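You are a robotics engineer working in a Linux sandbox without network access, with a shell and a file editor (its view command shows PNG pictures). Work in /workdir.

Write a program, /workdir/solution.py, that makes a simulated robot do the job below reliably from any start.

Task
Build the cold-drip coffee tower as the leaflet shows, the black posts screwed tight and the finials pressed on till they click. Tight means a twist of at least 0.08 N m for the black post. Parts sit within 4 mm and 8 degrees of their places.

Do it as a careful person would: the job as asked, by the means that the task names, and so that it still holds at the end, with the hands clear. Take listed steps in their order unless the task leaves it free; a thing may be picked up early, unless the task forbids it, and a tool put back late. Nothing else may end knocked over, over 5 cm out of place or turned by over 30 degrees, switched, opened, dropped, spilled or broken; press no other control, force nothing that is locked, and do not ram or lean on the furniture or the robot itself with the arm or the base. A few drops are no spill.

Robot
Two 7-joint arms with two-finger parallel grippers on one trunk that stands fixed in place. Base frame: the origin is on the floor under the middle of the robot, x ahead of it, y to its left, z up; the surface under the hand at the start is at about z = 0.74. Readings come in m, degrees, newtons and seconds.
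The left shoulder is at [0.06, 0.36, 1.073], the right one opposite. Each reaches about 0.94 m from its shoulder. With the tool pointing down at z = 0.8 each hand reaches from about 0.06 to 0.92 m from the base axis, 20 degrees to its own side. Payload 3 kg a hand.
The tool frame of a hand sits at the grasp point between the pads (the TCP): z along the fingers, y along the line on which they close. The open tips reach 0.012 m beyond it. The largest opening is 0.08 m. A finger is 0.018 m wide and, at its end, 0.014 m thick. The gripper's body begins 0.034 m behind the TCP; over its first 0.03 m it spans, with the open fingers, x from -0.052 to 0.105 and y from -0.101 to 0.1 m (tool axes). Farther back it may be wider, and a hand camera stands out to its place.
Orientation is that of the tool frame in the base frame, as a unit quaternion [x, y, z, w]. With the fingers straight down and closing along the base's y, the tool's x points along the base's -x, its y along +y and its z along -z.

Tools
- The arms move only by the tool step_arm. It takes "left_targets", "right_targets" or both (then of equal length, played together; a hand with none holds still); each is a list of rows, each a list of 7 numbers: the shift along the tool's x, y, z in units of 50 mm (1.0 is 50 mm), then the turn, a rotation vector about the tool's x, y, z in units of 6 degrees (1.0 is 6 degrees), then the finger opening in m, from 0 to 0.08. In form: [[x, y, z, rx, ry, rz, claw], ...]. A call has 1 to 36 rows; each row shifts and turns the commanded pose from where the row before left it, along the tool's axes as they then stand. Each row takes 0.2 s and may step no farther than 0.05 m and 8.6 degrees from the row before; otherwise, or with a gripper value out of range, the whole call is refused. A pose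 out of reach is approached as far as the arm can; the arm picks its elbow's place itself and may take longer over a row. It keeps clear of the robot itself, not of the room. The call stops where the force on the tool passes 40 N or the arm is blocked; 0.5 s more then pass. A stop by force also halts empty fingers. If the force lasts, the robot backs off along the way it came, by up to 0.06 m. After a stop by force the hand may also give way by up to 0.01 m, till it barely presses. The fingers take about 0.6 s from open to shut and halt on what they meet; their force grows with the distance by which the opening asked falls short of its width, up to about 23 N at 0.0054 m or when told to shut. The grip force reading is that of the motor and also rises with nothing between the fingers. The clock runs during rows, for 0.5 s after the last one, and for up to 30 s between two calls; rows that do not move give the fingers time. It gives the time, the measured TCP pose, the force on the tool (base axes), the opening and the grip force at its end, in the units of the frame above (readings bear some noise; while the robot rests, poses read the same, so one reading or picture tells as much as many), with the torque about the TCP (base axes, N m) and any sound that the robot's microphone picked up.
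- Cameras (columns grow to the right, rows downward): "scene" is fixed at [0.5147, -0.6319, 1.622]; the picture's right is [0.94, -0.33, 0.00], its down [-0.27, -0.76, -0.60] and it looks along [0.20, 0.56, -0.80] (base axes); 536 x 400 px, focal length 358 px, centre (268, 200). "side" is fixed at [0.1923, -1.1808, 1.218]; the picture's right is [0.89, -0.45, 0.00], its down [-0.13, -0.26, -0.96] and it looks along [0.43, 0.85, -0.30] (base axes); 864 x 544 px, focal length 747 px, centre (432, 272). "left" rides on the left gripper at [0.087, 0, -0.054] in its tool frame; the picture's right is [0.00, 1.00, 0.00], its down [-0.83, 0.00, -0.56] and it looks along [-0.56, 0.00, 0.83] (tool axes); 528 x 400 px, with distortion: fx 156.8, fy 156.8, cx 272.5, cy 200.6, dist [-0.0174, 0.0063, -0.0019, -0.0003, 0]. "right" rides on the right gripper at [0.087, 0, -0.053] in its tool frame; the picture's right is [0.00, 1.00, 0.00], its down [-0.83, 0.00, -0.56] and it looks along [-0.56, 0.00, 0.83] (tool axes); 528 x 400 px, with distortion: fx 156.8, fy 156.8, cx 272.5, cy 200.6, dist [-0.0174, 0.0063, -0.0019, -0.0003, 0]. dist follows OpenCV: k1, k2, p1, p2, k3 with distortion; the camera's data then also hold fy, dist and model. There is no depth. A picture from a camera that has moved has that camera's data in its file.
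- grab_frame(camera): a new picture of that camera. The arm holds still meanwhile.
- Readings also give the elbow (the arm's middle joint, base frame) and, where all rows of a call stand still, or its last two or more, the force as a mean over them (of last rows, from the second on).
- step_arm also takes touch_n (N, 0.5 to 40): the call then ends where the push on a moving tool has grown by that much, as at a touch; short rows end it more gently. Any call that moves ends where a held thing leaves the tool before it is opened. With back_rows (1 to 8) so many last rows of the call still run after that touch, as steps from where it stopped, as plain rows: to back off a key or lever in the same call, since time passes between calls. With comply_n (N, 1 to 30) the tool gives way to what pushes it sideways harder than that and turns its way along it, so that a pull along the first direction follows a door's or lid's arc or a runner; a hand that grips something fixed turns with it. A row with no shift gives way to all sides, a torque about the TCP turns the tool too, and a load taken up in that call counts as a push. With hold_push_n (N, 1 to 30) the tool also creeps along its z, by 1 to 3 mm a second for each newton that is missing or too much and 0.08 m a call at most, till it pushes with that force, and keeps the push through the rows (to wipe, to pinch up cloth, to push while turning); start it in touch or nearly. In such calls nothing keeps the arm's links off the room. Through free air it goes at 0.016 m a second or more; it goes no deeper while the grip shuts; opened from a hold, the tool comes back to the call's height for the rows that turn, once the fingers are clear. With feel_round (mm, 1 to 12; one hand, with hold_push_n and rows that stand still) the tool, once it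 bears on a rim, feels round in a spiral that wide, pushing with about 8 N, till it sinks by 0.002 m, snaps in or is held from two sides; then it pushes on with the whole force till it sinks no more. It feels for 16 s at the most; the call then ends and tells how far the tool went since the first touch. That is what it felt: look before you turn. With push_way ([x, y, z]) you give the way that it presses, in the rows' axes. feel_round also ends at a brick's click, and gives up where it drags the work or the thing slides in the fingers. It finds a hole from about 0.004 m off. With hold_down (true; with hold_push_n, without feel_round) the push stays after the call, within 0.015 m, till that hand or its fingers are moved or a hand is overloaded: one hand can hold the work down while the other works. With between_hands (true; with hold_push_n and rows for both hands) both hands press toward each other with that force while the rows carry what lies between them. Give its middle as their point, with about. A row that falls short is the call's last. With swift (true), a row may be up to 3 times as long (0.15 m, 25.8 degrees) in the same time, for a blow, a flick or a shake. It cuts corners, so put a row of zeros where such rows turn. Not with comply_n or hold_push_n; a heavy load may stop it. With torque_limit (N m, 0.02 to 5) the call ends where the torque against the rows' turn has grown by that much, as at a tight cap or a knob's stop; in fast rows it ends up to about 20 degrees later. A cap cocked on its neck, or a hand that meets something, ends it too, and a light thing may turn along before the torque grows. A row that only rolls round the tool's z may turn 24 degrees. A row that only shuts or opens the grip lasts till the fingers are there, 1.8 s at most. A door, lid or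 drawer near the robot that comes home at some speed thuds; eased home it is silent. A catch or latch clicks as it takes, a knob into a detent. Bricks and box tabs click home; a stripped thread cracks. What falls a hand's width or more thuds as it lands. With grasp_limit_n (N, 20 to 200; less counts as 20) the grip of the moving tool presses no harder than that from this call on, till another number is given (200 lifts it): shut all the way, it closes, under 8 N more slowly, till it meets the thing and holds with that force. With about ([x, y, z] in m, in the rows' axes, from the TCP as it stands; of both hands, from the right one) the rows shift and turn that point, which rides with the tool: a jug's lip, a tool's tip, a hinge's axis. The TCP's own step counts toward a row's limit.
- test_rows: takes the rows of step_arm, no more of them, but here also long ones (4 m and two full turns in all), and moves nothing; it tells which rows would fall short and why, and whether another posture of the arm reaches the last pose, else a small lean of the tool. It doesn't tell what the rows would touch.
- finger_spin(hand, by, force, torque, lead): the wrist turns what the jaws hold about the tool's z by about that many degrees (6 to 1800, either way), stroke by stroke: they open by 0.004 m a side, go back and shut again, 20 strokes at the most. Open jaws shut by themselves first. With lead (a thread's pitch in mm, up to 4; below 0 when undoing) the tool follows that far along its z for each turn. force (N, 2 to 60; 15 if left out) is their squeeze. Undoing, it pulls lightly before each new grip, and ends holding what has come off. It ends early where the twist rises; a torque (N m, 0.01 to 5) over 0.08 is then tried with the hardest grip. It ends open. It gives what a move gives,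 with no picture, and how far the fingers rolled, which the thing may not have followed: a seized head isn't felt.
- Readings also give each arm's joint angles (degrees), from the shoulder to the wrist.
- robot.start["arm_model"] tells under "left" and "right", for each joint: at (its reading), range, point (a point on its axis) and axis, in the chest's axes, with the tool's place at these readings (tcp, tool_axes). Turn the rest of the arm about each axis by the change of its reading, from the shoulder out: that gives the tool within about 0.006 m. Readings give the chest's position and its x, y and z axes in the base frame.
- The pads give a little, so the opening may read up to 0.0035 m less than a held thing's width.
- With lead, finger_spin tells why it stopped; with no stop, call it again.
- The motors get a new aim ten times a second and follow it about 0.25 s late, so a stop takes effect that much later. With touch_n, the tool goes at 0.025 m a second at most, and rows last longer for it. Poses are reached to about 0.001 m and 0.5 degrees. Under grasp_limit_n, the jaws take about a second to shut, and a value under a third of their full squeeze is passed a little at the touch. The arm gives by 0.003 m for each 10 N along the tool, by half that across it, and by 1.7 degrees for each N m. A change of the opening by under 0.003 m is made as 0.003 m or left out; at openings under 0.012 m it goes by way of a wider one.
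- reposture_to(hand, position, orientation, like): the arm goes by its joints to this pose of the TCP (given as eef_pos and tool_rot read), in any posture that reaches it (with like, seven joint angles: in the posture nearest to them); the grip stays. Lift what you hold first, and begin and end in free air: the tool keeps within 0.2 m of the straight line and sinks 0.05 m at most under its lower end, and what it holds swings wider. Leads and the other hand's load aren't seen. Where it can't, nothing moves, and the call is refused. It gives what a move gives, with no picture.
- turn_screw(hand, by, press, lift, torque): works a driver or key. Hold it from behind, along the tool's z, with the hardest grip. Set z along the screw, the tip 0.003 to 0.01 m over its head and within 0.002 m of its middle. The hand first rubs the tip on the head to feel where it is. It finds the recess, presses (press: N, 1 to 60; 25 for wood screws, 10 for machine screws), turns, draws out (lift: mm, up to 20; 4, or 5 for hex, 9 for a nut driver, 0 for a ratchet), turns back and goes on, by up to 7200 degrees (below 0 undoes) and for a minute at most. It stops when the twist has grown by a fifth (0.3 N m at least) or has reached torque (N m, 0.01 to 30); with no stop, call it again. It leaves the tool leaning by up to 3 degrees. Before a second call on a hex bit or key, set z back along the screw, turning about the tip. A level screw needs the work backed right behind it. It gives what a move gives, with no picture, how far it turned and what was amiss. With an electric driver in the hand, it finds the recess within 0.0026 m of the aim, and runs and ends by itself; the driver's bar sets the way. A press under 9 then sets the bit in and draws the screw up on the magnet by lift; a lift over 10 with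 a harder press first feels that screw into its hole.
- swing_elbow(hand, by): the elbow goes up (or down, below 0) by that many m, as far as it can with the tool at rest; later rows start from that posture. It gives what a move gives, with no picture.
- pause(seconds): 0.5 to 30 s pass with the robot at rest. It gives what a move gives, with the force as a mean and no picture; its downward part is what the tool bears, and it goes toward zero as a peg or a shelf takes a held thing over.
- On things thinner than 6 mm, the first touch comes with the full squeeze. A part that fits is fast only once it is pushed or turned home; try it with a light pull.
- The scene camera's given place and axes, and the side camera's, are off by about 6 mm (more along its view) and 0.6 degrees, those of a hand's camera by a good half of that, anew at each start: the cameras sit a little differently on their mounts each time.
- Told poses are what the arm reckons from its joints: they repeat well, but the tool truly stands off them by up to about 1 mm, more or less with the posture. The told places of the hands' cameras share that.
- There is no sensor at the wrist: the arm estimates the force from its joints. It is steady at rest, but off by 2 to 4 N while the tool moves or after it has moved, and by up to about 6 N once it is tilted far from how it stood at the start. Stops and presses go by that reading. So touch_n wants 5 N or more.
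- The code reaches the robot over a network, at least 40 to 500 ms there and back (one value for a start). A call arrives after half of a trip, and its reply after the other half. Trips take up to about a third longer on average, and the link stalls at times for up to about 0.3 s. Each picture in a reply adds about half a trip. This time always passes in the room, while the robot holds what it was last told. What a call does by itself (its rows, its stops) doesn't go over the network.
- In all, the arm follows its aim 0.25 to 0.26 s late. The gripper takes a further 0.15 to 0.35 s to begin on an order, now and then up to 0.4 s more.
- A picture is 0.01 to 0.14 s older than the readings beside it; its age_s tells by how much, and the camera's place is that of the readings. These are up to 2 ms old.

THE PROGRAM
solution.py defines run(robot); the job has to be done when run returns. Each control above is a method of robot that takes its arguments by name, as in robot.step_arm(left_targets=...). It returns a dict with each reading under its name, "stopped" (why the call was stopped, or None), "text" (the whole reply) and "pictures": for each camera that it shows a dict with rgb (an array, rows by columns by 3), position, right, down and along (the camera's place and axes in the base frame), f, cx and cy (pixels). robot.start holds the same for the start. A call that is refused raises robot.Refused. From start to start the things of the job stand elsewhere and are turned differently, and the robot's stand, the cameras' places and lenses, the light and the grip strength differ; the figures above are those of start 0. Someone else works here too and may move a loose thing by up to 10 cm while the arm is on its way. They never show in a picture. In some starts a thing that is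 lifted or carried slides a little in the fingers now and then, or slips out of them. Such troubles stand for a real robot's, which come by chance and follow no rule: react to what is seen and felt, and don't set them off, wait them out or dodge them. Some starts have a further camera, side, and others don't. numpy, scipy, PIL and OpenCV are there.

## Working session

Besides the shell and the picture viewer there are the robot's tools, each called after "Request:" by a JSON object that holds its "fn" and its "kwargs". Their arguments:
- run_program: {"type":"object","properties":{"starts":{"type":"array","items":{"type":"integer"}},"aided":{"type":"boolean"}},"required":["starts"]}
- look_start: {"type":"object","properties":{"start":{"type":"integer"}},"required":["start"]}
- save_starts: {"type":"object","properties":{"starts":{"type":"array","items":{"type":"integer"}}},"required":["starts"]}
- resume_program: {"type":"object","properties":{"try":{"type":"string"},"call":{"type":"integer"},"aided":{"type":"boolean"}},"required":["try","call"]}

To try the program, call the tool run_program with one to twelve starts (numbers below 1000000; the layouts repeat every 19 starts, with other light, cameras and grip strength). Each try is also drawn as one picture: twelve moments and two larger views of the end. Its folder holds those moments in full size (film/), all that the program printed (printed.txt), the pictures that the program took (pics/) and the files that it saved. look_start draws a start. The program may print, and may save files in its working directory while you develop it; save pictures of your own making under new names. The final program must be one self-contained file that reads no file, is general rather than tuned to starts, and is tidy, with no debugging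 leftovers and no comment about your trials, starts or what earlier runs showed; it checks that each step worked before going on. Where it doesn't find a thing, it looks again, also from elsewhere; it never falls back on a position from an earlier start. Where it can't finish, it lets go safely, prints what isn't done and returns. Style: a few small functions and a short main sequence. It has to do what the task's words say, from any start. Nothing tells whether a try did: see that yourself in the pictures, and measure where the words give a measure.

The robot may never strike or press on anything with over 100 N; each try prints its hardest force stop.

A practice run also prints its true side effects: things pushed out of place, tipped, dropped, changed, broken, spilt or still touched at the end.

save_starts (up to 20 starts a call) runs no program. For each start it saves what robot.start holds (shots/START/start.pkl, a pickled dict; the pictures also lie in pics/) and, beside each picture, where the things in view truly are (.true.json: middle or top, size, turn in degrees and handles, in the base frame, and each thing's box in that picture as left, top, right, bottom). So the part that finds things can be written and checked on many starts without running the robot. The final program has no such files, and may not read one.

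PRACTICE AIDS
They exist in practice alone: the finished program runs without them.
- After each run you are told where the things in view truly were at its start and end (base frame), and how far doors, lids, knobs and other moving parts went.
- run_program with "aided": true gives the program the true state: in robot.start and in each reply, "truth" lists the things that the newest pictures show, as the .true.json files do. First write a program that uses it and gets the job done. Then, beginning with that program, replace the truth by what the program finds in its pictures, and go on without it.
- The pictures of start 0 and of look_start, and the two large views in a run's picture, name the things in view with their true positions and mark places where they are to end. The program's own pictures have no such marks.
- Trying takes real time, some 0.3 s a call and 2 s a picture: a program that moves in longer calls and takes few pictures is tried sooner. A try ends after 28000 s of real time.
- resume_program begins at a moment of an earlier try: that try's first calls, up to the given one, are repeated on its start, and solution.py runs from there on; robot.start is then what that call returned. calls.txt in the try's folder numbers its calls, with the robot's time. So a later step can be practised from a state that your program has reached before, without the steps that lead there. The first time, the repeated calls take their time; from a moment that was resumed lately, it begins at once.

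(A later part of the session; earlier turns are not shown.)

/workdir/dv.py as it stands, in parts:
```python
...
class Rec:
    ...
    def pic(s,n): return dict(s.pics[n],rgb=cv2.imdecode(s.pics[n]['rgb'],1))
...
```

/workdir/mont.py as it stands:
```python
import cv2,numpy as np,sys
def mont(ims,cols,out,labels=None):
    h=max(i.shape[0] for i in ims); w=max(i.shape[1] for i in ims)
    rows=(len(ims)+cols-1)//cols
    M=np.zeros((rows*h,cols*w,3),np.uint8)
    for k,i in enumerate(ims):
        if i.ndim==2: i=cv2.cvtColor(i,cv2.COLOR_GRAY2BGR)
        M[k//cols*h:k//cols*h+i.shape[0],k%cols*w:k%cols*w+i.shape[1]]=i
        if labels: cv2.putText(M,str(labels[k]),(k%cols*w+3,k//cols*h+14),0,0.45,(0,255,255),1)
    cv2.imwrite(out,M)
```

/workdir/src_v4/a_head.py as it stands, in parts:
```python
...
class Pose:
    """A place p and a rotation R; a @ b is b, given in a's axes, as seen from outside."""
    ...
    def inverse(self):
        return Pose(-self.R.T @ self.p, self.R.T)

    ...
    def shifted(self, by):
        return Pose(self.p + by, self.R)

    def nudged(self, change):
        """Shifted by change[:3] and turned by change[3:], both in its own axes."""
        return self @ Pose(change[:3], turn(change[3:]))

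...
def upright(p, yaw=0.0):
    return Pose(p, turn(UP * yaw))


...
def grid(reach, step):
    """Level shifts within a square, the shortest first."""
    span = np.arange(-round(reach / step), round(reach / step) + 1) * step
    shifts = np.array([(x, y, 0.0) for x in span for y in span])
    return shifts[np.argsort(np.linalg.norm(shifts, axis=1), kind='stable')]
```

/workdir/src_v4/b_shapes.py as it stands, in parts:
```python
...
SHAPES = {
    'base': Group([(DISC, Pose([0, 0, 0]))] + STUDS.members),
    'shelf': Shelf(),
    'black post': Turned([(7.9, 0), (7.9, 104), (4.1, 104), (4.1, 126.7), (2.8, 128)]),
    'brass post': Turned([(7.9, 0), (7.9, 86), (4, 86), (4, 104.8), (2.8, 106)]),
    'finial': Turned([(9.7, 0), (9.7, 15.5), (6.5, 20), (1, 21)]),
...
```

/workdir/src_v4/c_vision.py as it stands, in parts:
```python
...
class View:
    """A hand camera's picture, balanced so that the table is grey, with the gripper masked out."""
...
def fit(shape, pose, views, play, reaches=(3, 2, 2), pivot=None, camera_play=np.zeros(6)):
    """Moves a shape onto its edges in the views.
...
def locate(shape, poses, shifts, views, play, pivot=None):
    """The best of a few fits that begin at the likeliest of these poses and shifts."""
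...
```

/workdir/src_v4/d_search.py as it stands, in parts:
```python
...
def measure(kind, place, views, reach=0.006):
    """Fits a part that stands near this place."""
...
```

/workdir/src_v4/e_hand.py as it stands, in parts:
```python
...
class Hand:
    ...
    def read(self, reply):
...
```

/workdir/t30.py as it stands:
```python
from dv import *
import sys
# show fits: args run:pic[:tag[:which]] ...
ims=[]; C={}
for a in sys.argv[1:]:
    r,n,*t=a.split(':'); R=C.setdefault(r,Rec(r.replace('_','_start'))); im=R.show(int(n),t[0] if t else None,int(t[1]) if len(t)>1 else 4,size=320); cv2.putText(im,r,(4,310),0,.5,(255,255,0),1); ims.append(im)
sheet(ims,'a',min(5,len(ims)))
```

```bash
cd /workdir && grep -v '^   #' runs/016_start160/log.txt | sed -n 100,270p | cut -c1-170 | grep -v 'tower base'; python t30.py 016_157:46 016_157:46:take:3 016_162:48 016_162:48:take:3 016_158:47 016_159:19 016_159:19:calib:3 016_159:17x 2>/dev/null; python t30.py 016_157:46 016_157:46:take:3 016_162:48 016_162:48:take:3 016_158:47 016_159:19 016_159:19:calib:3 016_159:99
```

```text
#233 779s down brass post f [-1.7  0.4  0.4] open 15.4 height 0.3
#237 783s check brass post pic 57 sup 0.92 moved [-0.   0.  -0.1] [0. 0. 0.] err [-0.8 -0.5 -0.1] tilt 0
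===== #237 783s plan shelf cost 0.05 left take [752.1 137.7 753.5] yaw 20 pitch 0 put [647.2 -50.2 973.5] yaw -86 pitch 0
#239 789s take shelf pic 58 sup 0.74 moved [ 0.4 -0.   0. ] [ 0.   0.  -0.1] err [0.3 0.4 0. ] tilt 0 yaw -0.5
#245 802s held shelf pic 59 sup 0.70 moved [-0.7 -0.4 -0.4] [ 0.1 -0.1 -0.1] err [-0.5 -0.2  0.3] tilt 0 yaw 0.0
#247 807s down shelf f [-1.6 -0.7  5.9] open 15.7 height -0.4
#251 812s check shelf pic 60 sup 0.68 moved [ 0.4  0.2 -0.2] [0. 0. 0.] err [ 0.   0.4 -0.2] tilt 0 yaw -0.5
===== #251 812s plan finial cost 0.00 right take [ 535.6 -125.5  756. ] yaw 30 pitch 0 put [743.5 -43.6 987. ] yaw 23 pitch 0
#254 822s take finial pic 61 sup 0.79 moved [ 0.6 -0.5  0. ] [0. 0. 0.] 
#261 835s held finial pic 62 sup 0.84 moved [ 2.6  1.1 -1.8] [-2.   3.5  0. ] 
#263 840s down finial f [-0.4 -1.   6.3] open 19.2 height -0.5
#267 844s check finial pic 63 sup 0.73 moved [0.8 0.3 0.2] [0. 0. 0.] 
#271 854s pressed snap f [-1.6  0.   1.3] open 0.0 height 0.0
===== #272 855s plan finial cost 0.01 right take [542.2 -25.1 756. ] yaw 10 pitch 0 put [644.2   6.1 987. ] yaw 34 pitch 0
#274 858s take finial pic 64 sup 0.79 moved [ 0.8 -0.9  0. ] [0. 0. 0.] err [0.9 0.1 0. ] tilt 0
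#280 870s held finial pic 65 sup 0.90 moved [ 0.  -0.1 -1.9] [-0. -0.  0.] err [ 2.3  1.4 -1.1] tilt 1
#282 874s down finial f [-0.1  1.4  2.1] open 18.3 height 0.3
#286 878s check finial pic 66 sup 0.71 moved [ 0.6  0.4 -0. ] [ 0.  0. -0.] err [ 0.9  1.4 -1. ] tilt 0
#290 888s pressed snap f [-0.9  0.   2.3] open 0.0 height 0.1
===== #291 889s plan finial cost 17.75 right take [ 613.6 -458.3  756. ] yaw 20 pitch 21 put [ 651.8 -104.5  987. ] yaw 14 pitch 21
===== #291 889s aside finial cost 3.50 right take [ 613.6 -458.3  756.5] yaw 20 pitch 35 put [ 613.6 -418.3  756.5] yaw 20 pitch 35
#293 896s take finial pic 67 sup 0.88 moved [ 0.3 -0.4  0. ] [0. 0. 0.] 
Trying again: the finial has slipped in the fingers.
#306 919s guess finial pic 70 sup 0.54 moved [0. 0. 0.] [0. 0. 0.] 
#310 929s found finial pic 72 sup 0.52 moved [11.3  1.9  7.2] [ 116.5   19.9 -116.1] lean 91
===== #310 929s plan finial cost inf None
===== #310 929s aside flask cost 0.00 right take [ 586.7 -530.9  834. ] yaw -20 pitch 0 put [ 526.7 -210.9  834. ] yaw 20 pitch 0
#312 933s take flask pic 73 sup 0.62 moved [-0.3 -0.5  0. ] [0. 0. 0.] err [-0.7  0.6  0. ] tilt 0
#318 945s held flask pic 74 sup 0.68 moved [ 1.2  0.8 -1.1] [ 0.  -0.1  0. ] err [-0.3  0.2 -0.2] tilt 0
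#320 949s down flask f [-0.3  0.7  1.8] open 50.5 height -0.2
===== #322 952s plan finial cost inf None
===== #322 952s aside finial cost 0.23 right take [ 579.4 -457.3  753.5] yaw 20 pitch 0 put [ 610.1 -427.5  753.5] yaw 120 pitch 1
#324 956s take finial pic 75 sup 0.74 moved [0.3 1.  0. ] [0.2 0.  0. ] lean 91
#330 967s held finial pic 76 sup 0.58 moved [-0.1  0.5 -0.7] [-0.  -0.4  0. ] lean 90
#332 972s down finial f [-0.4  0.6  0.9] open 19.2 height -0.1
===== #334 974s plan finial cost inf None
===== #334 974s aside finial cost 1.91 right take [ 610.2 -427.2  756. ] yaw -60 pitch 49 put [ 609.5 -428.1  756.6] yaw 70 pitch 17
#336 982s take finial pic 77 sup 0.48 moved [ 1.4 -1.8  0. ] [ 0.1 -0.  -0. ] lean 90
#342 995s held finial pic 78 sup 0.58 moved [0.3 0.7 0.4] [ 0.  -0.4  0. ] lean 24
#344 1000s down finial f [-0.5  1.3  2.5] open 19.0 height -1.8
===== #346 1002s plan finial cost 0.00 right take [ 610.1 -427.5  756. ] yaw -10 pitch 0 put [ 651.8 -104.5  987. ] yaw 24 pitch 0
#348 1005s take finial pic 79 sup 0.52 moved [-2.7 -1.5  0. ] [0. 0. 0.] 
#355 1020s held finial pic 80 sup 0.28 moved [ 0.  -0.1 -0.9] [0. 0. 0.] 
#357 1024s down finial f [ 0.3 -0.1  0.8] open 20.5 height 9.0
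#359 1026s held finial pic 81 sup 0.27 moved [ 0.1 -0.1 -0. ] [-0.  0.  0.] 
#361 1029s down finial f [0.1 0.1 1.2] open 20.5 height 9.0
#363 1031s held finial pic 82 sup 0.37 moved [-0.   0.1  0.1] [0. 0. 0.] 
#365 1035s down finial f [-0.9  0.1  3.4] open 20.5 height 9.2
#367 1037s held finial pic 83 sup 0.26 moved [ 0.  -0.1 -0.1] [-0.  0. -0.] 
#369 1040s down finial f [-0.5  0.6  1.9] open 20.5 height 9.0
#371 1042s held finial pic 84 sup 0.31 moved [-0.  -0.  -0.7] [0. 0. 0.] 
#373 1046s down finial f [-0.3  0.2  0.4] open 20.5 height 8.9
#375 1048s held finial pic 85 sup 0.34 moved [ 0.1 -0.2 -0.7] [0. 0. 0.] 
#377 1052s down finial f [-0.5  1.2  0.5] open 20.5 height 9.1
#379 1054s held finial pic 86 sup 0.29 moved [-0.1  0.1 -0.3] [ 0. -0. -0.] 
#381 1057s down finial f [-0.2  0.8  0.7] open 20.5 height 9.3
#383 1060s held finial pic 87 sup 0.21 moved [0.  0.  0.2] [-0. -0.  0.] 
#385 1064s down finial f [2.8 1.5 3. ] open 20.5 height 0.1
#389 1068s check finial pic 88 sup 0.44 moved [-6.5 -4.9 -0.3] [ 0.  0. -0.] 
#393 1076s check finial pic 90 sup 0.20 moved [-0.6 -1.6  0.1] [0. 0. 0.] 
Trying again: the finial is not in its place.
#399 1085s guess finial pic 93 sup 0.85 moved [0. 0. 0.] [0. 0. 0.] 
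#403 1100s found finial pic 95 sup 0.59 moved [ 2.3 -0.4 -2.2] [ 1.1  0.8 -0. ] 
===== #403 1100s plan finial cost 0.43 right take [ 710.1 -249.2  756. ] yaw -10 pitch 0 put [ 651.  -104.6  987. ] yaw 24 pitch 0
#405 1106s take finial pic 96 sup 0.74 moved [ 1.2 -0.2  0. ] [0. 0. 0.] 
#412 1119s held finial pic 97 sup 0.48 moved [-0.1  0.3  0.9] [ 0. -0.  0.] 
#414 1123s down finial f [-0.8  0.8  2.5] open 18.8 height 10.0
#416 1125s held finial pic 98 sup 0.63 moved [-0.1  0.1  0.5] [ 0. -0. -0.] 
#418 1128s down finial f [-0.8  0.   1.3] open 18.8 height 10.5
#420 1130s held finial pic 99 sup 0.70 moved [ 3.8  1.2 -2.9] [-0.  0. -0.] 
#422 1134s down finial f [-1.3  0.7  4.7] open 18.8 height -1.8
#426 1139s check finial pic 100 sup 0.52 moved [-6.3  5.5  0.1] [ 0.  0. -0.] 
#430 1147s check finial pic 102 sup 0.42 moved [-4.8 -2.1  3.1] [0. 0. 0.] 
Trying again: the finial is not in its place.
#436 1156s guess finial pic 105 sup 0.67 moved [0. 0. 0.] [0. 0. 0.] lean 91
#440 1169s found finial pic 107 sup 0.50 moved [-0.3  0.4 -0.7] [-8.  -0.7 -0.1] lean 90
===== #440 1169s plan finial cost inf None
===== #440 1169s aside flask cost 0.00 right take [ 527.7 -210.5  834. ] yaw 20 pitch 0 put [ 687.7 -370.5  834. ] yaw -0 pitch 0
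#442 1174s take flask pic 108 sup 0.67 moved [-0.8 -0.8  0. ] [0. 0. 0.] err [-0.2 -0.4  0. ] tilt 0
#448 1185s held flask pic 109 sup 0.77 moved [ 1.  -0.4 -1. ] [-0.1 -0.2 -0. ] err [ 1.   0.3 -0.9] tilt 0
#450 1189s down flask f [0.4 0.4 2.1] open 50.5 height -0.9
===== #452 1192s plan finial cost inf None
===== #452 1192s aside finial cost 1.99 left take [ 540.  -166.2  756.2] yaw -160 pitch 49 put [ 539.5 -184.9  756.6] yaw -50 pitch 17
#456 1206s take finial pic 110 sup 0.68 moved [-0.1 -0.7  0. ] [4.2 0.  0. ] lean 90
#462 1221s held finial pic 111 sup 0.93 moved [ 0.3 -0.6  0.5] [ 0.1 12.4 -0. ] lean 36
#464 1222s held finial pic 112 sup 0.75 moved [-0.1  0.   0. ] [-0.  0. -0.] lean 24
#466 1227s down finial f [-0.6  0.7  1.3] open 18.8 height -0.1
===== #468 1229s plan finial cost 0.00 right take [ 541.3 -187.2  756. ] yaw 20 pitch 0 put [ 651.2 -104.6  987. ] yaw 24 pitch 0
#472 1241s take finial pic 113 sup 0.76 moved [-1.7  2.8  0. ] [ 0.  0. -0.] 
Trying again: the finial has slipped in the fingers.
#488 1266s guess finial pic 116 sup 0.56 moved [0. 0. 0.] [0. 0. 0.] 
#492 1281s found finial pic 118 sup 0.60 moved [ 3.7 -1.5 -0.2] [ 0.9 -0.6 -0. ] 
===== #492 1281s plan finial cost 0.00 right take [ 541.4 -149.4  756. ] yaw 20 pitch 0 put [ 651.2 -104.6  987. ] yaw 24 pitch 0
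#494 1283s take finial pic 119 sup 0.81 moved [0.9 1.5 0. ] [ 0.  0. -0.] 
#500 1295s held finial pic 120 sup 0.70 moved [ 3.9  1.5 -1. ] [ 2.7 -7.5  0. ] lean 8
#502 1299s down finial f [0.8 0.5 1. ] open 19.1 height 7.8
#504 1301s held finial pic 121 sup 0.81 moved [ 0.1 -0.1  0.2] [-0. -0. -0.] 
#506 1305s down finial f [0.  0.1 1.3] open 19.1 height 8.0
#508 1307s held finial pic 122 sup 0.74 moved [-0.  -0.  -0.3] [-0.  0.  0.] 
#510 1311s down finial f [-2.   0.   0.7] open 19.1 height -1.4
#514 1315s check finial pic 123 sup 0.38 moved [ 0.3 -1.3 -0.1] [ 0.  0. -0.] 
#518 1323s check finial pic 125 sup 0.29 moved [-2.6  0.1  0.1] [0. 0. 0.] 
Trying again: the finial is not in its place.
#524 1332s guess finial pic 128 sup 0.68 moved [0. 0. 0.] [0. 0. 0.] 
#528 1345s found finial pic 130 sup 0.88 moved [ 0.5 -0.3 -0.3] [ 0.1 -0.6  0. ] 
===== #528 1345s plan finial cost 11.39 right take [ 587.3 -126.7  756. ] yaw 10 pitch 0 put [ 651.3 -104.6  987. ] yaw 24 pitch 0
===== #528 1345s aside finial cost 5.79 left take [ 587.3 -126.7  756.2] yaw -140 pitch 49 put [ 527.3 -166.7  756.2] yaw -130 pitch 49
#533 1367s take finial pic 131 sup 0.71 moved [-0.6 -0.4  0. ] [0. 0. 0.] 
#539 1378s held finial pic 132 sup 0.87 moved [0.1 0.1 0.1] [ 0. -0. -0.] 
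#541 1383s down finial f [-1.1  0.1  0.9] open 18.3 height 1.3
===== #543 1385s plan finial cost 0.00 right take [ 527.7 -167.2  756. ] yaw 20 pitch 0 put [ 651.3 -104.6  987. ] yaw 24 pitch 0
#547 1397s take finial pic 133 sup 0.75 moved [2. 1. 0.] [0. 0. 0.] 
#553 1409s held finial pic 134 sup 0.71 moved [0.1 0.1 0.4] [ 0. -0.  0.] 
#555 1413s down finial f [-0.4  1.3  2.4] open 19.0 height 1.0
#559 1416s check finial pic 135 sup 0.86 moved [0.5 0.3 0. ] [0. 0. 0.] 
#563 1426s pressed snap f [-0.1 -0.9  3.6] open 0.0 height 0.2
===== #564 1426s plan flask cost 0.00 right take [ 687.2 -371.5  834. ] yaw -0 pitch 0 put [ 680.   -47.1 1050. ] yaw 24 pitch 0
#566 1430s take flask pic 136 sup 0.67 moved [-0.9  0.1  0. ] [0. 0. 0.] err [-0.7  0.5  0. ] tilt 0
#572 1445s held flask pic 137 sup 0.79 moved [ 0.5  0.6 -0.6] [ 0.  -0.1 -0. ] err [ 0.4  0.6 -0.5] tilt 0
#574 1449s down flask f [-0.8 -0.9  7. ] open 50.4 height -0.4
#578 1454s check flask pic 138 sup 0.81 moved [ 0.7 -0.3 -1. ] [0. 0. 0.] err [ 0.4  0.1 -1. ] tilt 0
===== #578 1454s plan lid cost 0.00 right take [ 563.4 -329.   759. ] yaw 0 pitch 0 put [ 679.7  -47.6 1065. ] yaw 24 pitch 0
#580 1458s take lid pic 139 sup 0.74 moved [ 0.9 -0.5  0. ] [0. 0. 0.] err [1.3 0.5 0. ] tilt 0
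#587 1474s held lid pic 140 sup 0.86 moved [ 0.2  0.4 -0.3] [0.  0.8 0. ] err [ 0.9  1.  -0.5] tilt 0
#589 1478s down lid f [-0.8  1.5  1.7] open 54.8 height 0.2
#593 1482s check lid pic 141 sup 0.86 moved [ 0.5  0.2 -0.9] [ 0.  0. -0.] err [ 1.3  0.6 -0.9] tilt 0
===== #593 1482s plan needle cost 0.06 right take [ 662.2 -196.4  872.5] yaw 80 pitch 0 put [ 679.8  -47.7 1075.5] yaw 24 pitch 0
#595 1486s take needle pic 142 sup 0.62 moved [ 0.8 -8.7  0. ] [0. 0. 0.] err [-0.1  1.8  0. ] tilt 1
#602 1500s held needle pic 143 sup 0.68 moved [-0.4 -1.  -0.1] [-0.4 -0.2 -0. ] err [0.5 0.1 0.2] tilt 0
#605 1513s down needle f [-0.4  1.1  3.1] open 17.0 height 0.5
#609 1516s check needle pic 144 sup 0.57 moved [0.8 0.4 0.2] [ 0.  0. -0.] err [1.6 0.7 0.2] tilt 0
wall 3005 sim 1523 calls 612
peak MB 304
```

View /workdir/pics/a.png

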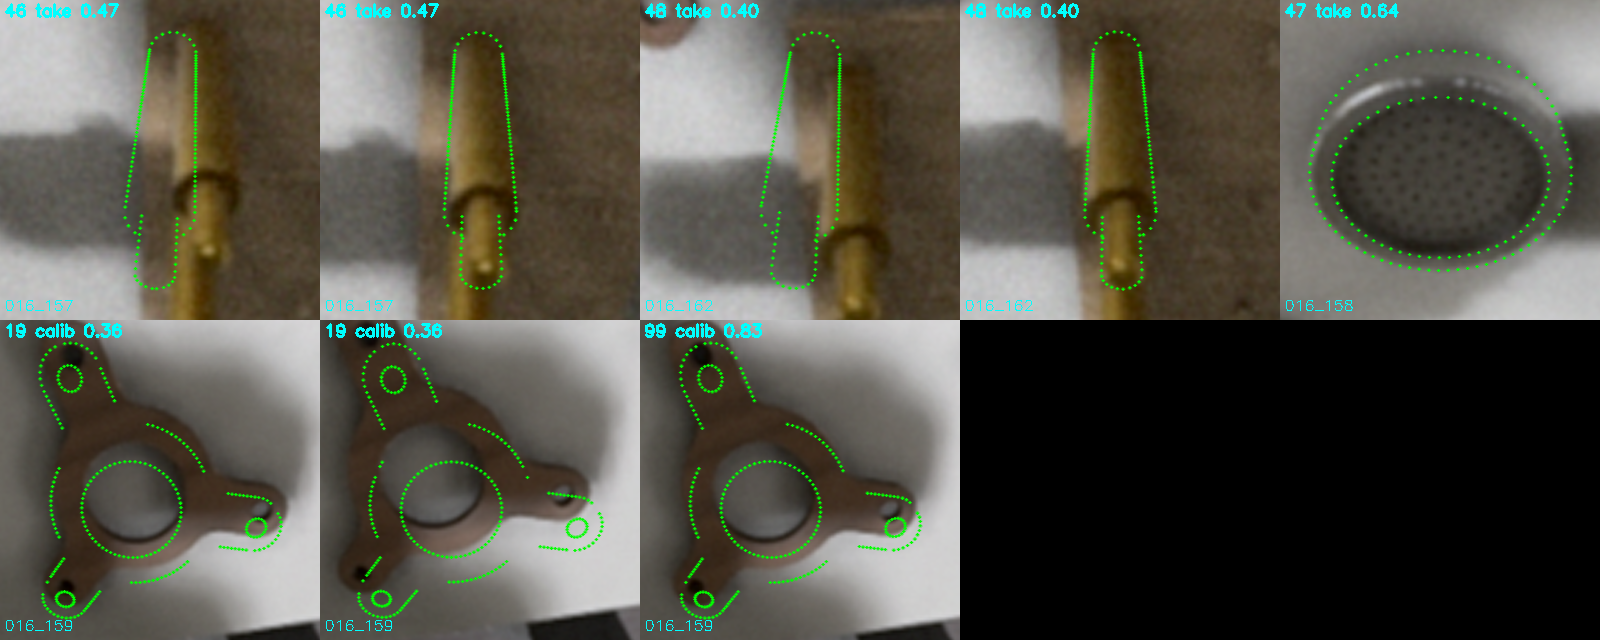

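```bash
cd /workdir && python t30.py 016_160:79 016_160:80:held 016_160:87:held 016_160:96 016_160:97:held 016_160:98:held 016_160:99:held 016_160:113 016_160:119 016_160:120:held 016_160:121:held 016_160:122:held 016_160:133 016_160:134:held 016_160:62:held
```

```text
(no output)
```

View /workdir/pics/a.png

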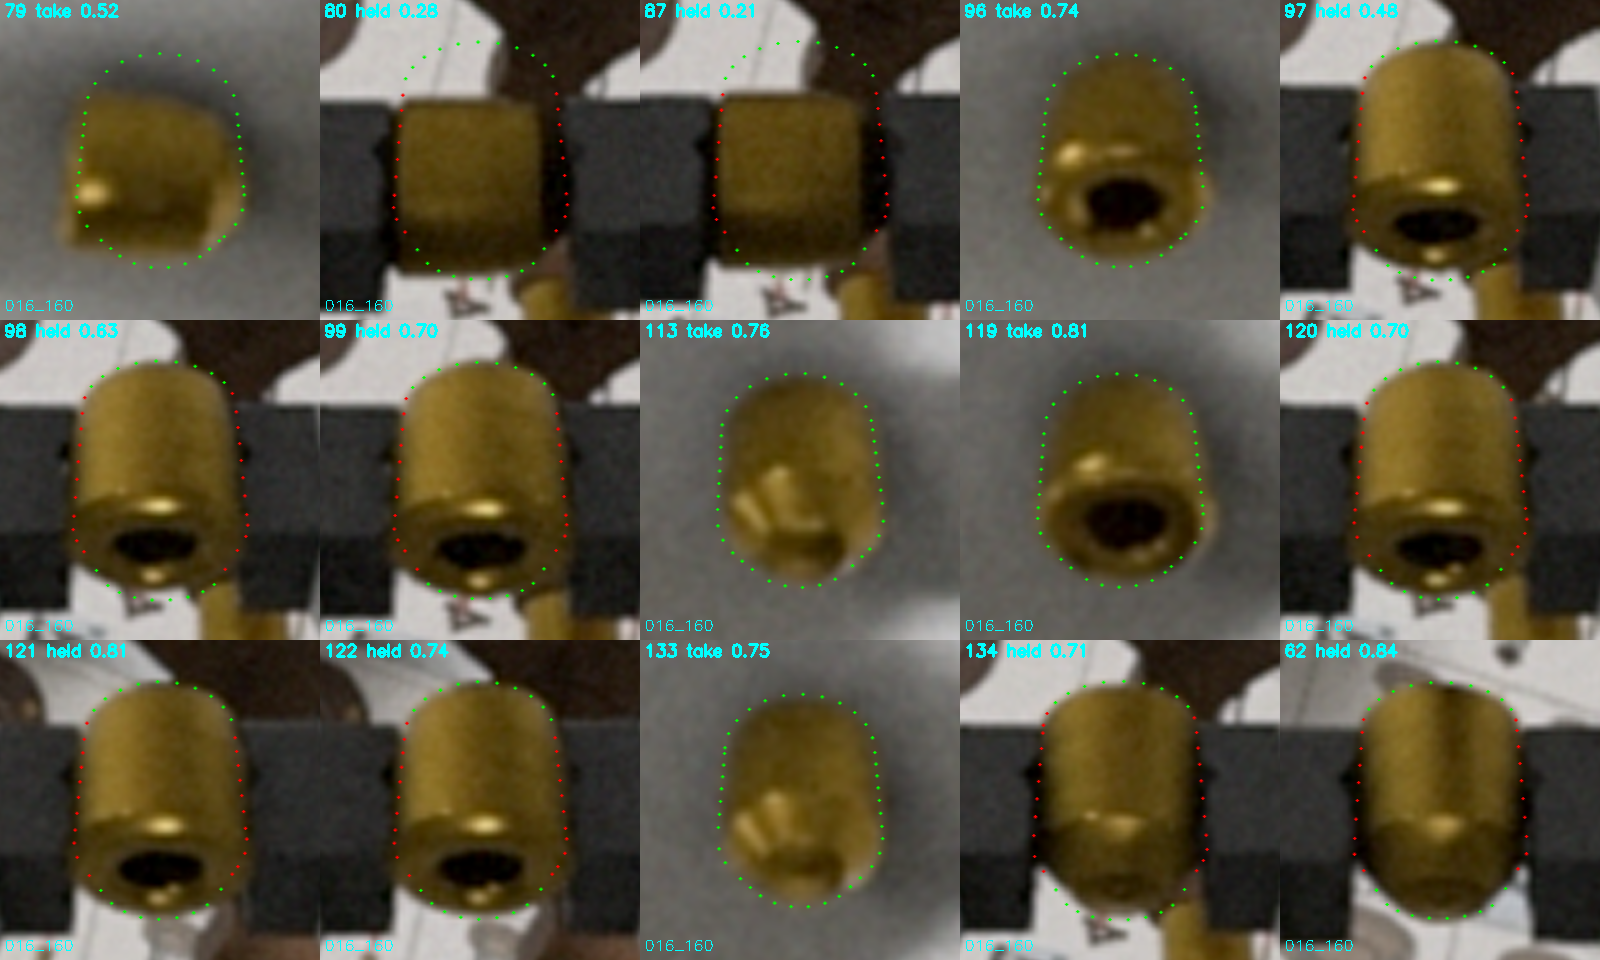

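```bash
cd /workdir && cat > t46.py <<'E'
# calibration robustness on recorded views with random mount errors
from dv import *
import glob,sys,os
os.environ['OMP_NUM_THREADS']='1'
rng=np.random.default_rng(int(sys.argv[1])); 
PL=[0.005, 0.005, 0.0003, 0, 0, 3]; CP=[0.003, 0.003, 0.004, 0.5, 0.5, 0.5]
def old(kind,pose,views):
    return fit(SHAPES[kind], measure(kind, pose.p, views, 0.012).pose, views,PL,(8, 6, 4, 3, 2, 2, 2), camera_play=CP)
def new(kind,pose,views):
    starts=[measure(kind, pose.p, views, 0.012).pose]
    singles=[locate(SHAPES[kind],[starts[0]],grid(0.02,0.002),[v],[0.003,0.003,0,0,0,3]).pose for v in views]
    st=upright(np.mean([s.p for s in singles[1:]],0),starts[0].yaw)
    return fit(SHAPES[kind], st, views,PL,(10, 8, 6, 4, 3, 2, 2, 2), camera_play=CP)
def new2(kind,pose,views):
    return fit(SHAPES[kind], measure(kind, pose.p, views, 0.012).pose, views,PL,(14,14,11,8, 6, 4, 3, 2, 2, 2), camera_play=CP)
for d in sorted(glob.glob('runs/016*'))[int(sys.argv[1])%2::2]:
    R=Rec(d[5:]); cal=[f for f in R.fits if f[1]=='calib'][-2:]
    for f in cal:
        n,kind=f[0],f[2]; side=R.pics[n]['side']; l=[c for c in R.pics[cal[-1][0]+1:] if c['side']==side][0]; M=Pose(*l['tool']).inverse()@Pose(*l['camera'])
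        out=[]
        for t in range(3):
            e=np.r_[rng.normal(0,[.004,.004,.006]),rng.normal(0,.45,3)]
            vs=[]
            for k in range(n-4,n+1):
                c=R.pic(k); vs.append(View(c,(Pose(*c['tool'])@M).nudged(e),Pose(*c['tool']),c['open']))
            p=f[4].shifted(np.r_[rng.normal(0,.006,2),0])
            out.append(' '.join('%.2f'%m(kind,p,vs).support for m in (old,new,new2)))
        print(d[-3:],kind,'%.2f'%f[5],' | '.join(out),flush=True)
E
export OMP_NUM_THREADS=1; (python t46.py 0 > o0.txt & python t46.py 1 > o1.txt; wait); cat o0.txt o1.txt; grep -h ' survey ' runs/01[456]*/log.txt | sed 's/array//g' | cut -c1-170 | head -40
```

```text
152 base 0.86 0.86 0.86 0.86 | 0.86 0.86 0.86 | 0.86 0.86 0.86
152 shelf 0.86 0.85 0.85 0.85 | 0.85 0.85 0.85 | 0.50 0.85 0.85
154 base 0.83 0.83 0.83 0.83 | 0.83 0.83 0.83 | 0.84 0.84 0.84
154 shelf 0.85 0.85 0.85 0.85 | 0.85 0.85 0.85 | 0.85 0.85 0.85
156 base 0.84 0.84 0.84 0.84 | 0.84 0.84 0.84 | 0.84 0.84 0.84
156 shelf 0.83 0.83 0.83 0.83 | 0.83 0.83 0.83 | 0.83 0.83 0.83
158 base 0.81 0.79 0.79 0.79 | 0.79 0.79 0.79 | 0.79 0.79 0.79
158 shelf 0.85 0.39 0.85 0.85 | 0.85 0.85 0.85 | 0.85 0.85 0.85
160 base 0.83 0.82 0.82 0.82 | 0.82 0.82 0.82 | 0.83 0.82 0.83
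160 shelf 0.79 0.37 0.73 0.74 | 0.48 0.74 0.74 | 0.74 0.74 0.74
162 base 0.83 0.82 0.82 0.82 | 0.82 0.82 0.82 | 0.82 0.82 0.82
162 shelf 0.81 0.81 0.81 0.81 | 0.80 0.80 0.80 | 0.81 0.81 0.81
153 base 0.84 0.83 0.83 0.83 | 0.83 0.83 0.83 | 0.83 0.83 0.83
153 shelf 0.87 0.49 0.86 0.86 | 0.50 0.86 0.86 | 0.86 0.86 0.86
155 base 0.82 0.82 0.82 0.82 | 0.82 0.82 0.82 | 0.82 0.82 0.82
155 shelf 0.87 0.86 0.86 0.86 | 0.85 0.85 0.85 | 0.86 0.86 0.86
157 base 0.83 0.81 0.82 0.82 | 0.81 0.81 0.81 | 0.82 0.82 0.82
157 shelf 0.79 0.36 0.79 0.79 | 0.79 0.79 0.79 | 0.79 0.79 0.79
159 base 0.87 0.87 0.87 0.87 | 0.87 0.87 0.87 | 0.87 0.87 0.87
159 shelf 0.83 0.82 0.82 0.82 | 0.82 0.83 0.82 | 0.83 0.83 0.83
161 base 0.86 0.30 0.85 0.85 | 0.86 0.86 0.86 | 0.86 0.86 0.86
161 shelf 0.86 0.85 0.85 0.85 | 0.85 0.85 0.85 | 0.38 0.85 0.85
163 base 0.84 0.83 0.83 0.83 | 0.83 0.83 0.83 | 0.83 0.83 0.83
163 shelf 0.82 0.82 0.82 0.82 | 0.30 0.26 0.36 | 0.82 0.82 0.82
#44 72s survey  [ 490. -670.  566.] [(([-2.1,  0.9,  8.2]), ([-0. , -0.2, -0. ]), ([ 0.5, -0.9,  0. ])), (([-0.7,  1.1,  5.8]), ([-0. ,  0.1,  0. ]), ([1.3, 1.7, 0. ]))]
#44 72s survey  [ 486. -714.  514.] [(([-5.3,  0.9, -1.7]), ([-0.1, -0.2,  0.1]), ([0.8, 0.3, 0. ])), (([-2.4, -0. ,  0.7]), ([-0.2, -0.1,  0. ]), ([-1.4,  0.9,  0. ]))]
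#42 77s survey  [ 392. -568.  490.] [(([-0.5,  1.4, -4.5]), ([-0.2,  0.2,  0.2]), ([-0.7,  0.7,  0. ])), (([-3.5, -5.5,  1.9]), ([-0.2,  0.1,  0.2]), ([-0.5, -1.9,  0. ])
#43 80s survey  [ 392. -720.  612.] [(([2.4, 0.7, 2.5]), ([0. , 0.2, 0.1]), ([-0.4, -0.7,  0. ])), (([ 2.7,  3.4, -0.7]), ([-0.2,  0.2, -0. ]), ([ 1.4, -0.1,  0. ]))]
#42 70s survey  [ 490. -720.  514.] [(([ 1.7, -0.5,  0.3]), ([-0.1, -0.1, -0.1]), ([ 0.4, -0.6,  0. ])), (([ 1.1, -1.6,  1.5]), ([-0.4,  0.1, -0. ]), ([0.7, 1.2, 0. ]))]
#42 72s survey  [ 390. -672.  554.] [(([-1.1, -0.9, -1. ]), ([0. , 0.3, 0.3]), ([-0.2,  0.7,  0. ])), (([ 3. , -0.8,  1.3]), ([ 0.2, -0. , -0.1]), ([-1.3, -0.9,  0. ]))]
#42 74s survey  [ 490. -672.  570.] [(([-0.3, -3.7, -0.8]), ([-0.4,  0.4,  0.3]), ([-0.8, -0.8,  0. ])), (([-0.3,  0.2,  6.1]), ([ 0.2, -0.1, -0. ]), ([ 1.9, -0.7,  0. ])
#43 74s survey  [ 484. -722.  500.] [(([ 1.6,  0.8, -3.2]), ([-0.2,  0.4,  0.2]), ([0.8, 0.5, 0. ])), (([-0.1,  1.2,  3.3]), ([-0.3, -0.2, -0.1]), ([-1.2,  1.1,  0. ]))]
#43 74s survey  [ 444. -672.  530.] [(([ 3.6, -0.5,  1.3]), ([-0.4,  0.3,  0. ]), ([-0.9, -0. ,  0. ])), (([ 2.4,  1.3, -4.5]), ([-0. ,  0.2,  0. ]), ([ 0.9, -1.6,  0. ])
#42 79s survey  [ 490. -718.  516.] [(([ 1. ,  1.5, -1.6]), ([-0.6,  0.2,  0.1]), ([0.1, 1.2, 0. ])), (([-1.7, -1.4, -1.2]), ([ 0.1, -0. ,  0.1]), ([-2.1, -0.9,  0. ]))]
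#42 80s survey  [ 486. -670.  566.] [(([ 1.9, -0.1, -1.3]), ([-0.1,  0. , -0.1]), ([0.4, 1.1, 0. ])), (([1.3, 0.8, 0.7]), ([-0.3,  0.3,  0. ]), ([-2.2, -0.1,  0. ]))]
#43 82s survey  [ 492. -714.  506.] [(([-3.3,  1.5,  4.1]), ([-0.4,  0.1,  0.2]), ([-0.4, -0.7,  0. ])), (([-1.9,  2.4, -1.6]), ([ 0. , -0.1,  0. ]), ([1.8, 0. , 0. ]))]
#42 89s survey  [ 442. -670.  546.] [(([-4.2,  0.2,  1.5]), ([-0.4, -0. ,  0.2]), ([0.8, 0.5, 0. ])), (([ 2.5, -2.3, -0.5]), ([-0.1,  0.3,  0. ]), ([-1.7,  0.8,  0. ]))]
#43 86s survey  [ 386. -722.  538.] [(([ 3.2,  0.2, -3.5]), ([-0.3,  0. , -0.1]), ([-0.5, -0. ,  0. ])), (([-2.3,  0.3,  8.7]), ([0.2, 0.1, 0.1]), ([ 0.6, -1.3,  0. ]))]
#43 79s survey  [ 442. -666.  532.] [(([-1.8, -1.4, -4.4]), ([-0. ,  0.1,  0. ]), ([-0.,  1.,  0.])), (([-1.4, -1.6, -1. ]), ([-0.1, -0. ,  0. ]), ([-1.5, -0.7,  0. ]))]
#43 79s survey  [ 390. -718.  -78.] [(([ 1.1, -1.2, -4.9]), ([0. , 0.2, 0. ]), ([0.1, 1.1, 0. ])), (([ 0.7, -1.9,  1.1]), ([-0.4, -0. , -0. ]), ([-1.8, -0.6,  0. ]))]
#43 83s survey  [ 494. -672.  552.] [(([ 1.6,  0.7, -0.8]), ([-0.3,  0.1,  0.1]), ([-0.7, -0.8,  0. ])), (([ 2.7,  0.9, -5. ]), ([-0.1,  0.3,  0.1]), ([ 1.8, -0.4,  0. ])
#43 83s survey  [ 396. -568.  498.] [(([1.6, 1.3, 5.1]), ([-0.2, -0. , -0.1]), ([ 1. , -0.3,  0. ])), (([ 2.1, -1.3, -4.3]), ([ 0.,  0., -0.]), ([-0.6,  1.9,  0. ]))]
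#44 88s survey  [ 392. -622.  506.] [(([ 1.4, -0.4,  1.8]), ([-0.2,  0.4,  0.1]), ([-0.5, -0.5,  0. ])), (([ 2.5, -2. ,  2.4]), ([-0.2,  0.3,  0.1]), ([ 1.3, -0.5,  0. ])
#42 72s survey  [ 340. -722.  520.] [(([ 1.8, -0.4, 12.6]), ([ 0.3,  0.1, -0. ]), ([ 0.1, -0.7,  0. ])), (([0.1, 3.1, 5.1]), ([-0.2, -0.1, -0.1]), ([1.3, 0.7, 0. ]))]
#45 85s survey  [ 394. -722.  -94.] [(([-0.9, -1.9, -1.4]), ([-0.2,  0.3,  0.2]), ([-0.8,  0.3,  0. ])), (([ 2.5, -2.7, -0.3]), ([-0.1,  0.1, -0.1]), ([ 0.1, -1.5,  0. ])
#42 73s survey  [ 392. -714.  518.] [(([-1.9,  1.2,  1.7]), ([-0.2, -0.2, -0. ]), ([ 0.7, -0.4,  0. ])), (([-1.5,  5.4, -2.9]), ([0.1, 0.1, 0.1]), ([0.3, 1.4, 0. ]))]
#43 79s survey  [ 484. -668.  556.] [(([ 2.2, -1.6, -2.6]), ([ 0.1,  0.1, -0. ]), ([ 0.7, -0.1,  0. ])), (([-1.6,  2.7,  2.9]), ([-0.2, -0.2, -0. ]), ([-0.3,  1.7,  0. ])
#42 79s survey  [ 484. -726.  532.] [(([ 2.8, -0.3, -6. ]), ([-0. , -0.1, -0.1]), ([0.3, 0.9, 0. ])), (([-0.3, -0.3, 10.4]), ([0.1, 0.1, 0. ]), ([-1.7, -0.1,  0. ]))]
#43 74s survey  [ 488. -618.  558.] [(([-0.4, -0.8, -4.8]), ([-0.1, -0. ,  0. ]), ([0.4, 0.7, 0. ])), (([-2.6, -0.5,  0.8]), ([-0.1, -0.1,  0.1]), ([-1.6, -0.1,  0. ]))]
#42 70s survey  [ 392. -570.  494.] [(([ 1.1, -1.9, -3.4]), ([-0. , -0. , -0.1]), ([1. , 0.6, 0. ])), (([ 0.7, -3. ,  1.3]), ([0. , 0.2, 0.1]), ([-1.8,  1.2,  0. ]))]
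#42 71s survey  [ 444. -672.  554.] [(([ 1.5,  0.3, -2.7]), ([0.3, 0.1, 0. ]), ([-1.1, -0. ,  0. ])), (([ 2.8,  0.2, -3.9]), ([ 0.1,  0.2, -0.1]), ([ 1. , -1.9,  0. ]))]
#42 74s survey  [ 396. -714.  514.] [(([-1.4,  2.4,  0.1]), ([ 0.2, -0.2, -0.1]), ([ 0.3, -1. ,  0. ])), (([-2.1, -1.3, -2.6]), ([-0.1,  0.2,  0.2]), ([1.6, 1.2, 0. ]))]
#43 82s survey  [ 488. -714.  506.] [(([ -2.4,  -1.1, -10.4]), ([-0. , -0.1,  0. ]), ([-0.3,  1. ,  0. ])), (([-0.8,  1. , -2.7]), ([-0.3, -0.3, -0.2]), ([-1.7, -1.2,  0.
#224 450s survey  [ 394. -664.  534.] [(([2.2, 4.5, 5.1]), ([-0.4,  0.3,  0.1]), ([0.8, 0.1, 0. ])), (([-1.9,  1.2, -6.9]), ([-0.3,  0.3,  0.4]), ([-0.9,  1.1,  0. ]))]
#43 82s survey  [ 440. -670.  540.] [(([-0.1,  0.3,  2.8]), ([0.1, 0.1, 0.1]), ([0.8, 0.4, 0. ])), (([-0.6, -4.2,  5. ]), ([-0.2,  0.3,  0.2]), ([-1.3,  1. ,  0. ]))]
#44 79s survey  [ 390. -722.  -84.] [(([ 1.5, -0.9, -2.9]), ([-0.1,  0.3,  0.2]), ([-0.4,  1.2,  0. ])), (([ 1.2, -0.4,  3.7]), ([-0. ,  0.2,  0.1]), ([-1.5, -1.5,  0. ])
#45 80s survey  [ 488. -666.  554.] [(([-2.6,  0.2,  1.1]), ([-0. , -0.2,  0. ]), ([ 0.7, -0.2,  0. ])), (([0.1, 3.8, 0.2]), ([ 0. , -0.1, -0.1]), ([-0.1,  1.6,  0. ]))]
#43 79s survey  [ 488. -718.  516.] [(([-2.4, -3.6,  1.1]), ([-0. , -0. , -0.1]), ([0.4, 0.9, 0. ])), (([-0.5,  2.8, -1.6]), ([0.2, 0.1, 0.1]), ([-1.8, -0. ,  0. ]))]
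```

```bash
cd /workdir && python - <<'E'
s=open('t46.py').read()
s=s.replace("for t in range(3):","for t in range(8):").replace("(old,new,new2)","(new2,new3)").replace("for d in sorted","""def new3(kind,pose,views):
    return max((fit(SHAPES[kind], st, views,PL,(14,14,11,8, 6, 4, 3, 2, 2, 2), camera_play=CP) for st in (pose,measure(kind, pose.p, views, 0.012).pose)),key=lambda r:r.support)
for d in sorted""").replace("p=f[4].shifted(np.r_[rng.normal(0,.006,2),0])","p=f[4].nudged(np.r_[rng.normal(0,.006,2),0,0,0,rng.normal(0,2)])")
open('t46.py','w').write(s)
E
export OMP_NUM_THREADS=1; (python t46.py 2 > o0.txt & python t46.py 3 > o1.txt; wait); cat o0.txt o1.txt
```

```text
152 base 0.86 0.86 0.86 | 0.86 0.86 | 0.86 0.86 | 0.86 0.86 | 0.86 0.86 | 0.86 0.86 | 0.86 0.86 | 0.86 0.86
152 shelf 0.86 0.85 0.85 | 0.85 0.85 | 0.85 0.85 | 0.85 0.85 | 0.85 0.85 | 0.85 0.85 | 0.85 0.85 | 0.85 0.85
154 base 0.83 0.83 0.83 | 0.83 0.83 | 0.84 0.84 | 0.84 0.84 | 0.84 0.84 | 0.83 0.83 | 0.84 0.84 | 0.83 0.83
154 shelf 0.85 0.85 0.85 | 0.85 0.85 | 0.85 0.85 | 0.85 0.85 | 0.85 0.85 | 0.85 0.85 | 0.85 0.85 | 0.85 0.85
156 base 0.84 0.84 0.84 | 0.84 0.84 | 0.84 0.84 | 0.84 0.84 | 0.84 0.84 | 0.84 0.84 | 0.84 0.84 | 0.84 0.84
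156 shelf 0.83 0.83 0.83 | 0.83 0.83 | 0.83 0.83 | 0.83 0.83 | 0.83 0.83 | 0.83 0.83 | 0.83 0.83 | 0.83 0.83
158 base 0.81 0.79 0.79 | 0.79 0.79 | 0.79 0.79 | 0.79 0.79 | 0.79 0.79 | 0.79 0.79 | 0.79 0.79 | 0.79 0.79
158 shelf 0.85 0.85 0.85 | 0.85 0.85 | 0.85 0.85 | 0.85 0.85 | 0.85 0.85 | 0.85 0.85 | 0.85 0.85 | 0.85 0.85
160 base 0.83 0.82 0.82 | 0.82 0.82 | 0.83 0.83 | 0.83 0.83 | 0.82 0.82 | 0.82 0.82 | 0.82 0.82 | 0.83 0.83
160 shelf 0.79 0.74 0.74 | 0.74 0.74 | 0.73 0.73 | 0.74 0.74 | 0.73 0.73 | 0.74 0.74 | 0.74 0.74 | 0.74 0.74
162 base 0.83 0.82 0.82 | 0.82 0.82 | 0.82 0.82 | 0.82 0.82 | 0.82 0.82 | 0.82 0.82 | 0.82 0.82 | 0.82 0.82
162 shelf 0.81 0.80 0.80 | 0.81 0.81 | 0.80 0.80 | 0.81 0.81 | 0.80 0.80 | 0.80 0.80 | 0.80 0.80 | 0.81 0.81
153 base 0.84 0.83 0.83 | 0.82 0.82 | 0.83 0.83 | 0.83 0.83 | 0.83 0.83 | 0.83 0.83 | 0.83 0.83 | 0.83 0.83
153 shelf 0.87 0.86 0.86 | 0.86 0.86 | 0.86 0.86 | 0.86 0.86 | 0.86 0.86 | 0.86 0.86 | 0.86 0.86 | 0.86 0.86
155 base 0.82 0.82 0.82 | 0.82 0.82 | 0.82 0.82 | 0.82 0.82 | 0.82 0.82 | 0.82 0.82 | 0.82 0.82 | 0.82 0.82
155 shelf 0.87 0.85 0.85 | 0.85 0.85 | 0.86 0.86 | 0.86 0.86 | 0.85 0.85 | 0.85 0.85 | 0.85 0.85 | 0.85 0.85
157 base 0.83 0.81 0.81 | 0.81 0.81 | 0.82 0.82 | 0.82 0.82 | 0.66 0.82 | 0.82 0.82 | 0.82 0.82 | 0.82 0.82
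157 shelf 0.79 0.79 0.79 | 0.79 0.79 | 0.79 0.79 | 0.79 0.79 | 0.79 0.79 | 0.79 0.79 | 0.79 0.79 | 0.79 0.79
159 base 0.87 0.87 0.87 | 0.87 0.87 | 0.87 0.87 | 0.87 0.87 | 0.87 0.87 | 0.87 0.87 | 0.87 0.87 | 0.87 0.87
159 shelf 0.83 0.83 0.83 | 0.83 0.83 | 0.82 0.82 | 0.82 0.82 | 0.83 0.83 | 0.83 0.83 | 0.83 0.83 | 0.82 0.82
161 base 0.86 0.86 0.86 | 0.86 0.86 | 0.86 0.86 | 0.86 0.86 | 0.85 0.85 | 0.86 0.86 | 0.85 0.85 | 0.85 0.85
161 shelf 0.86 0.85 0.85 | 0.85 0.85 | 0.85 0.85 | 0.85 0.85 | 0.85 0.85 | 0.85 0.85 | 0.85 0.85 | 0.85 0.85
163 base 0.84 0.83 0.83 | 0.83 0.83 | 0.83 0.83 | 0.83 0.83 | 0.83 0.83 | 0.83 0.83 | 0.83 0.83 | 0.83 0.83
163 shelf 0.82 0.82 0.82 | 0.82 0.82 | 0.82 0.82 | 0.82 0.82 | 0.82 0.82 | 0.82 0.82 | 0.82 0.82 | 0.82 0.82
```

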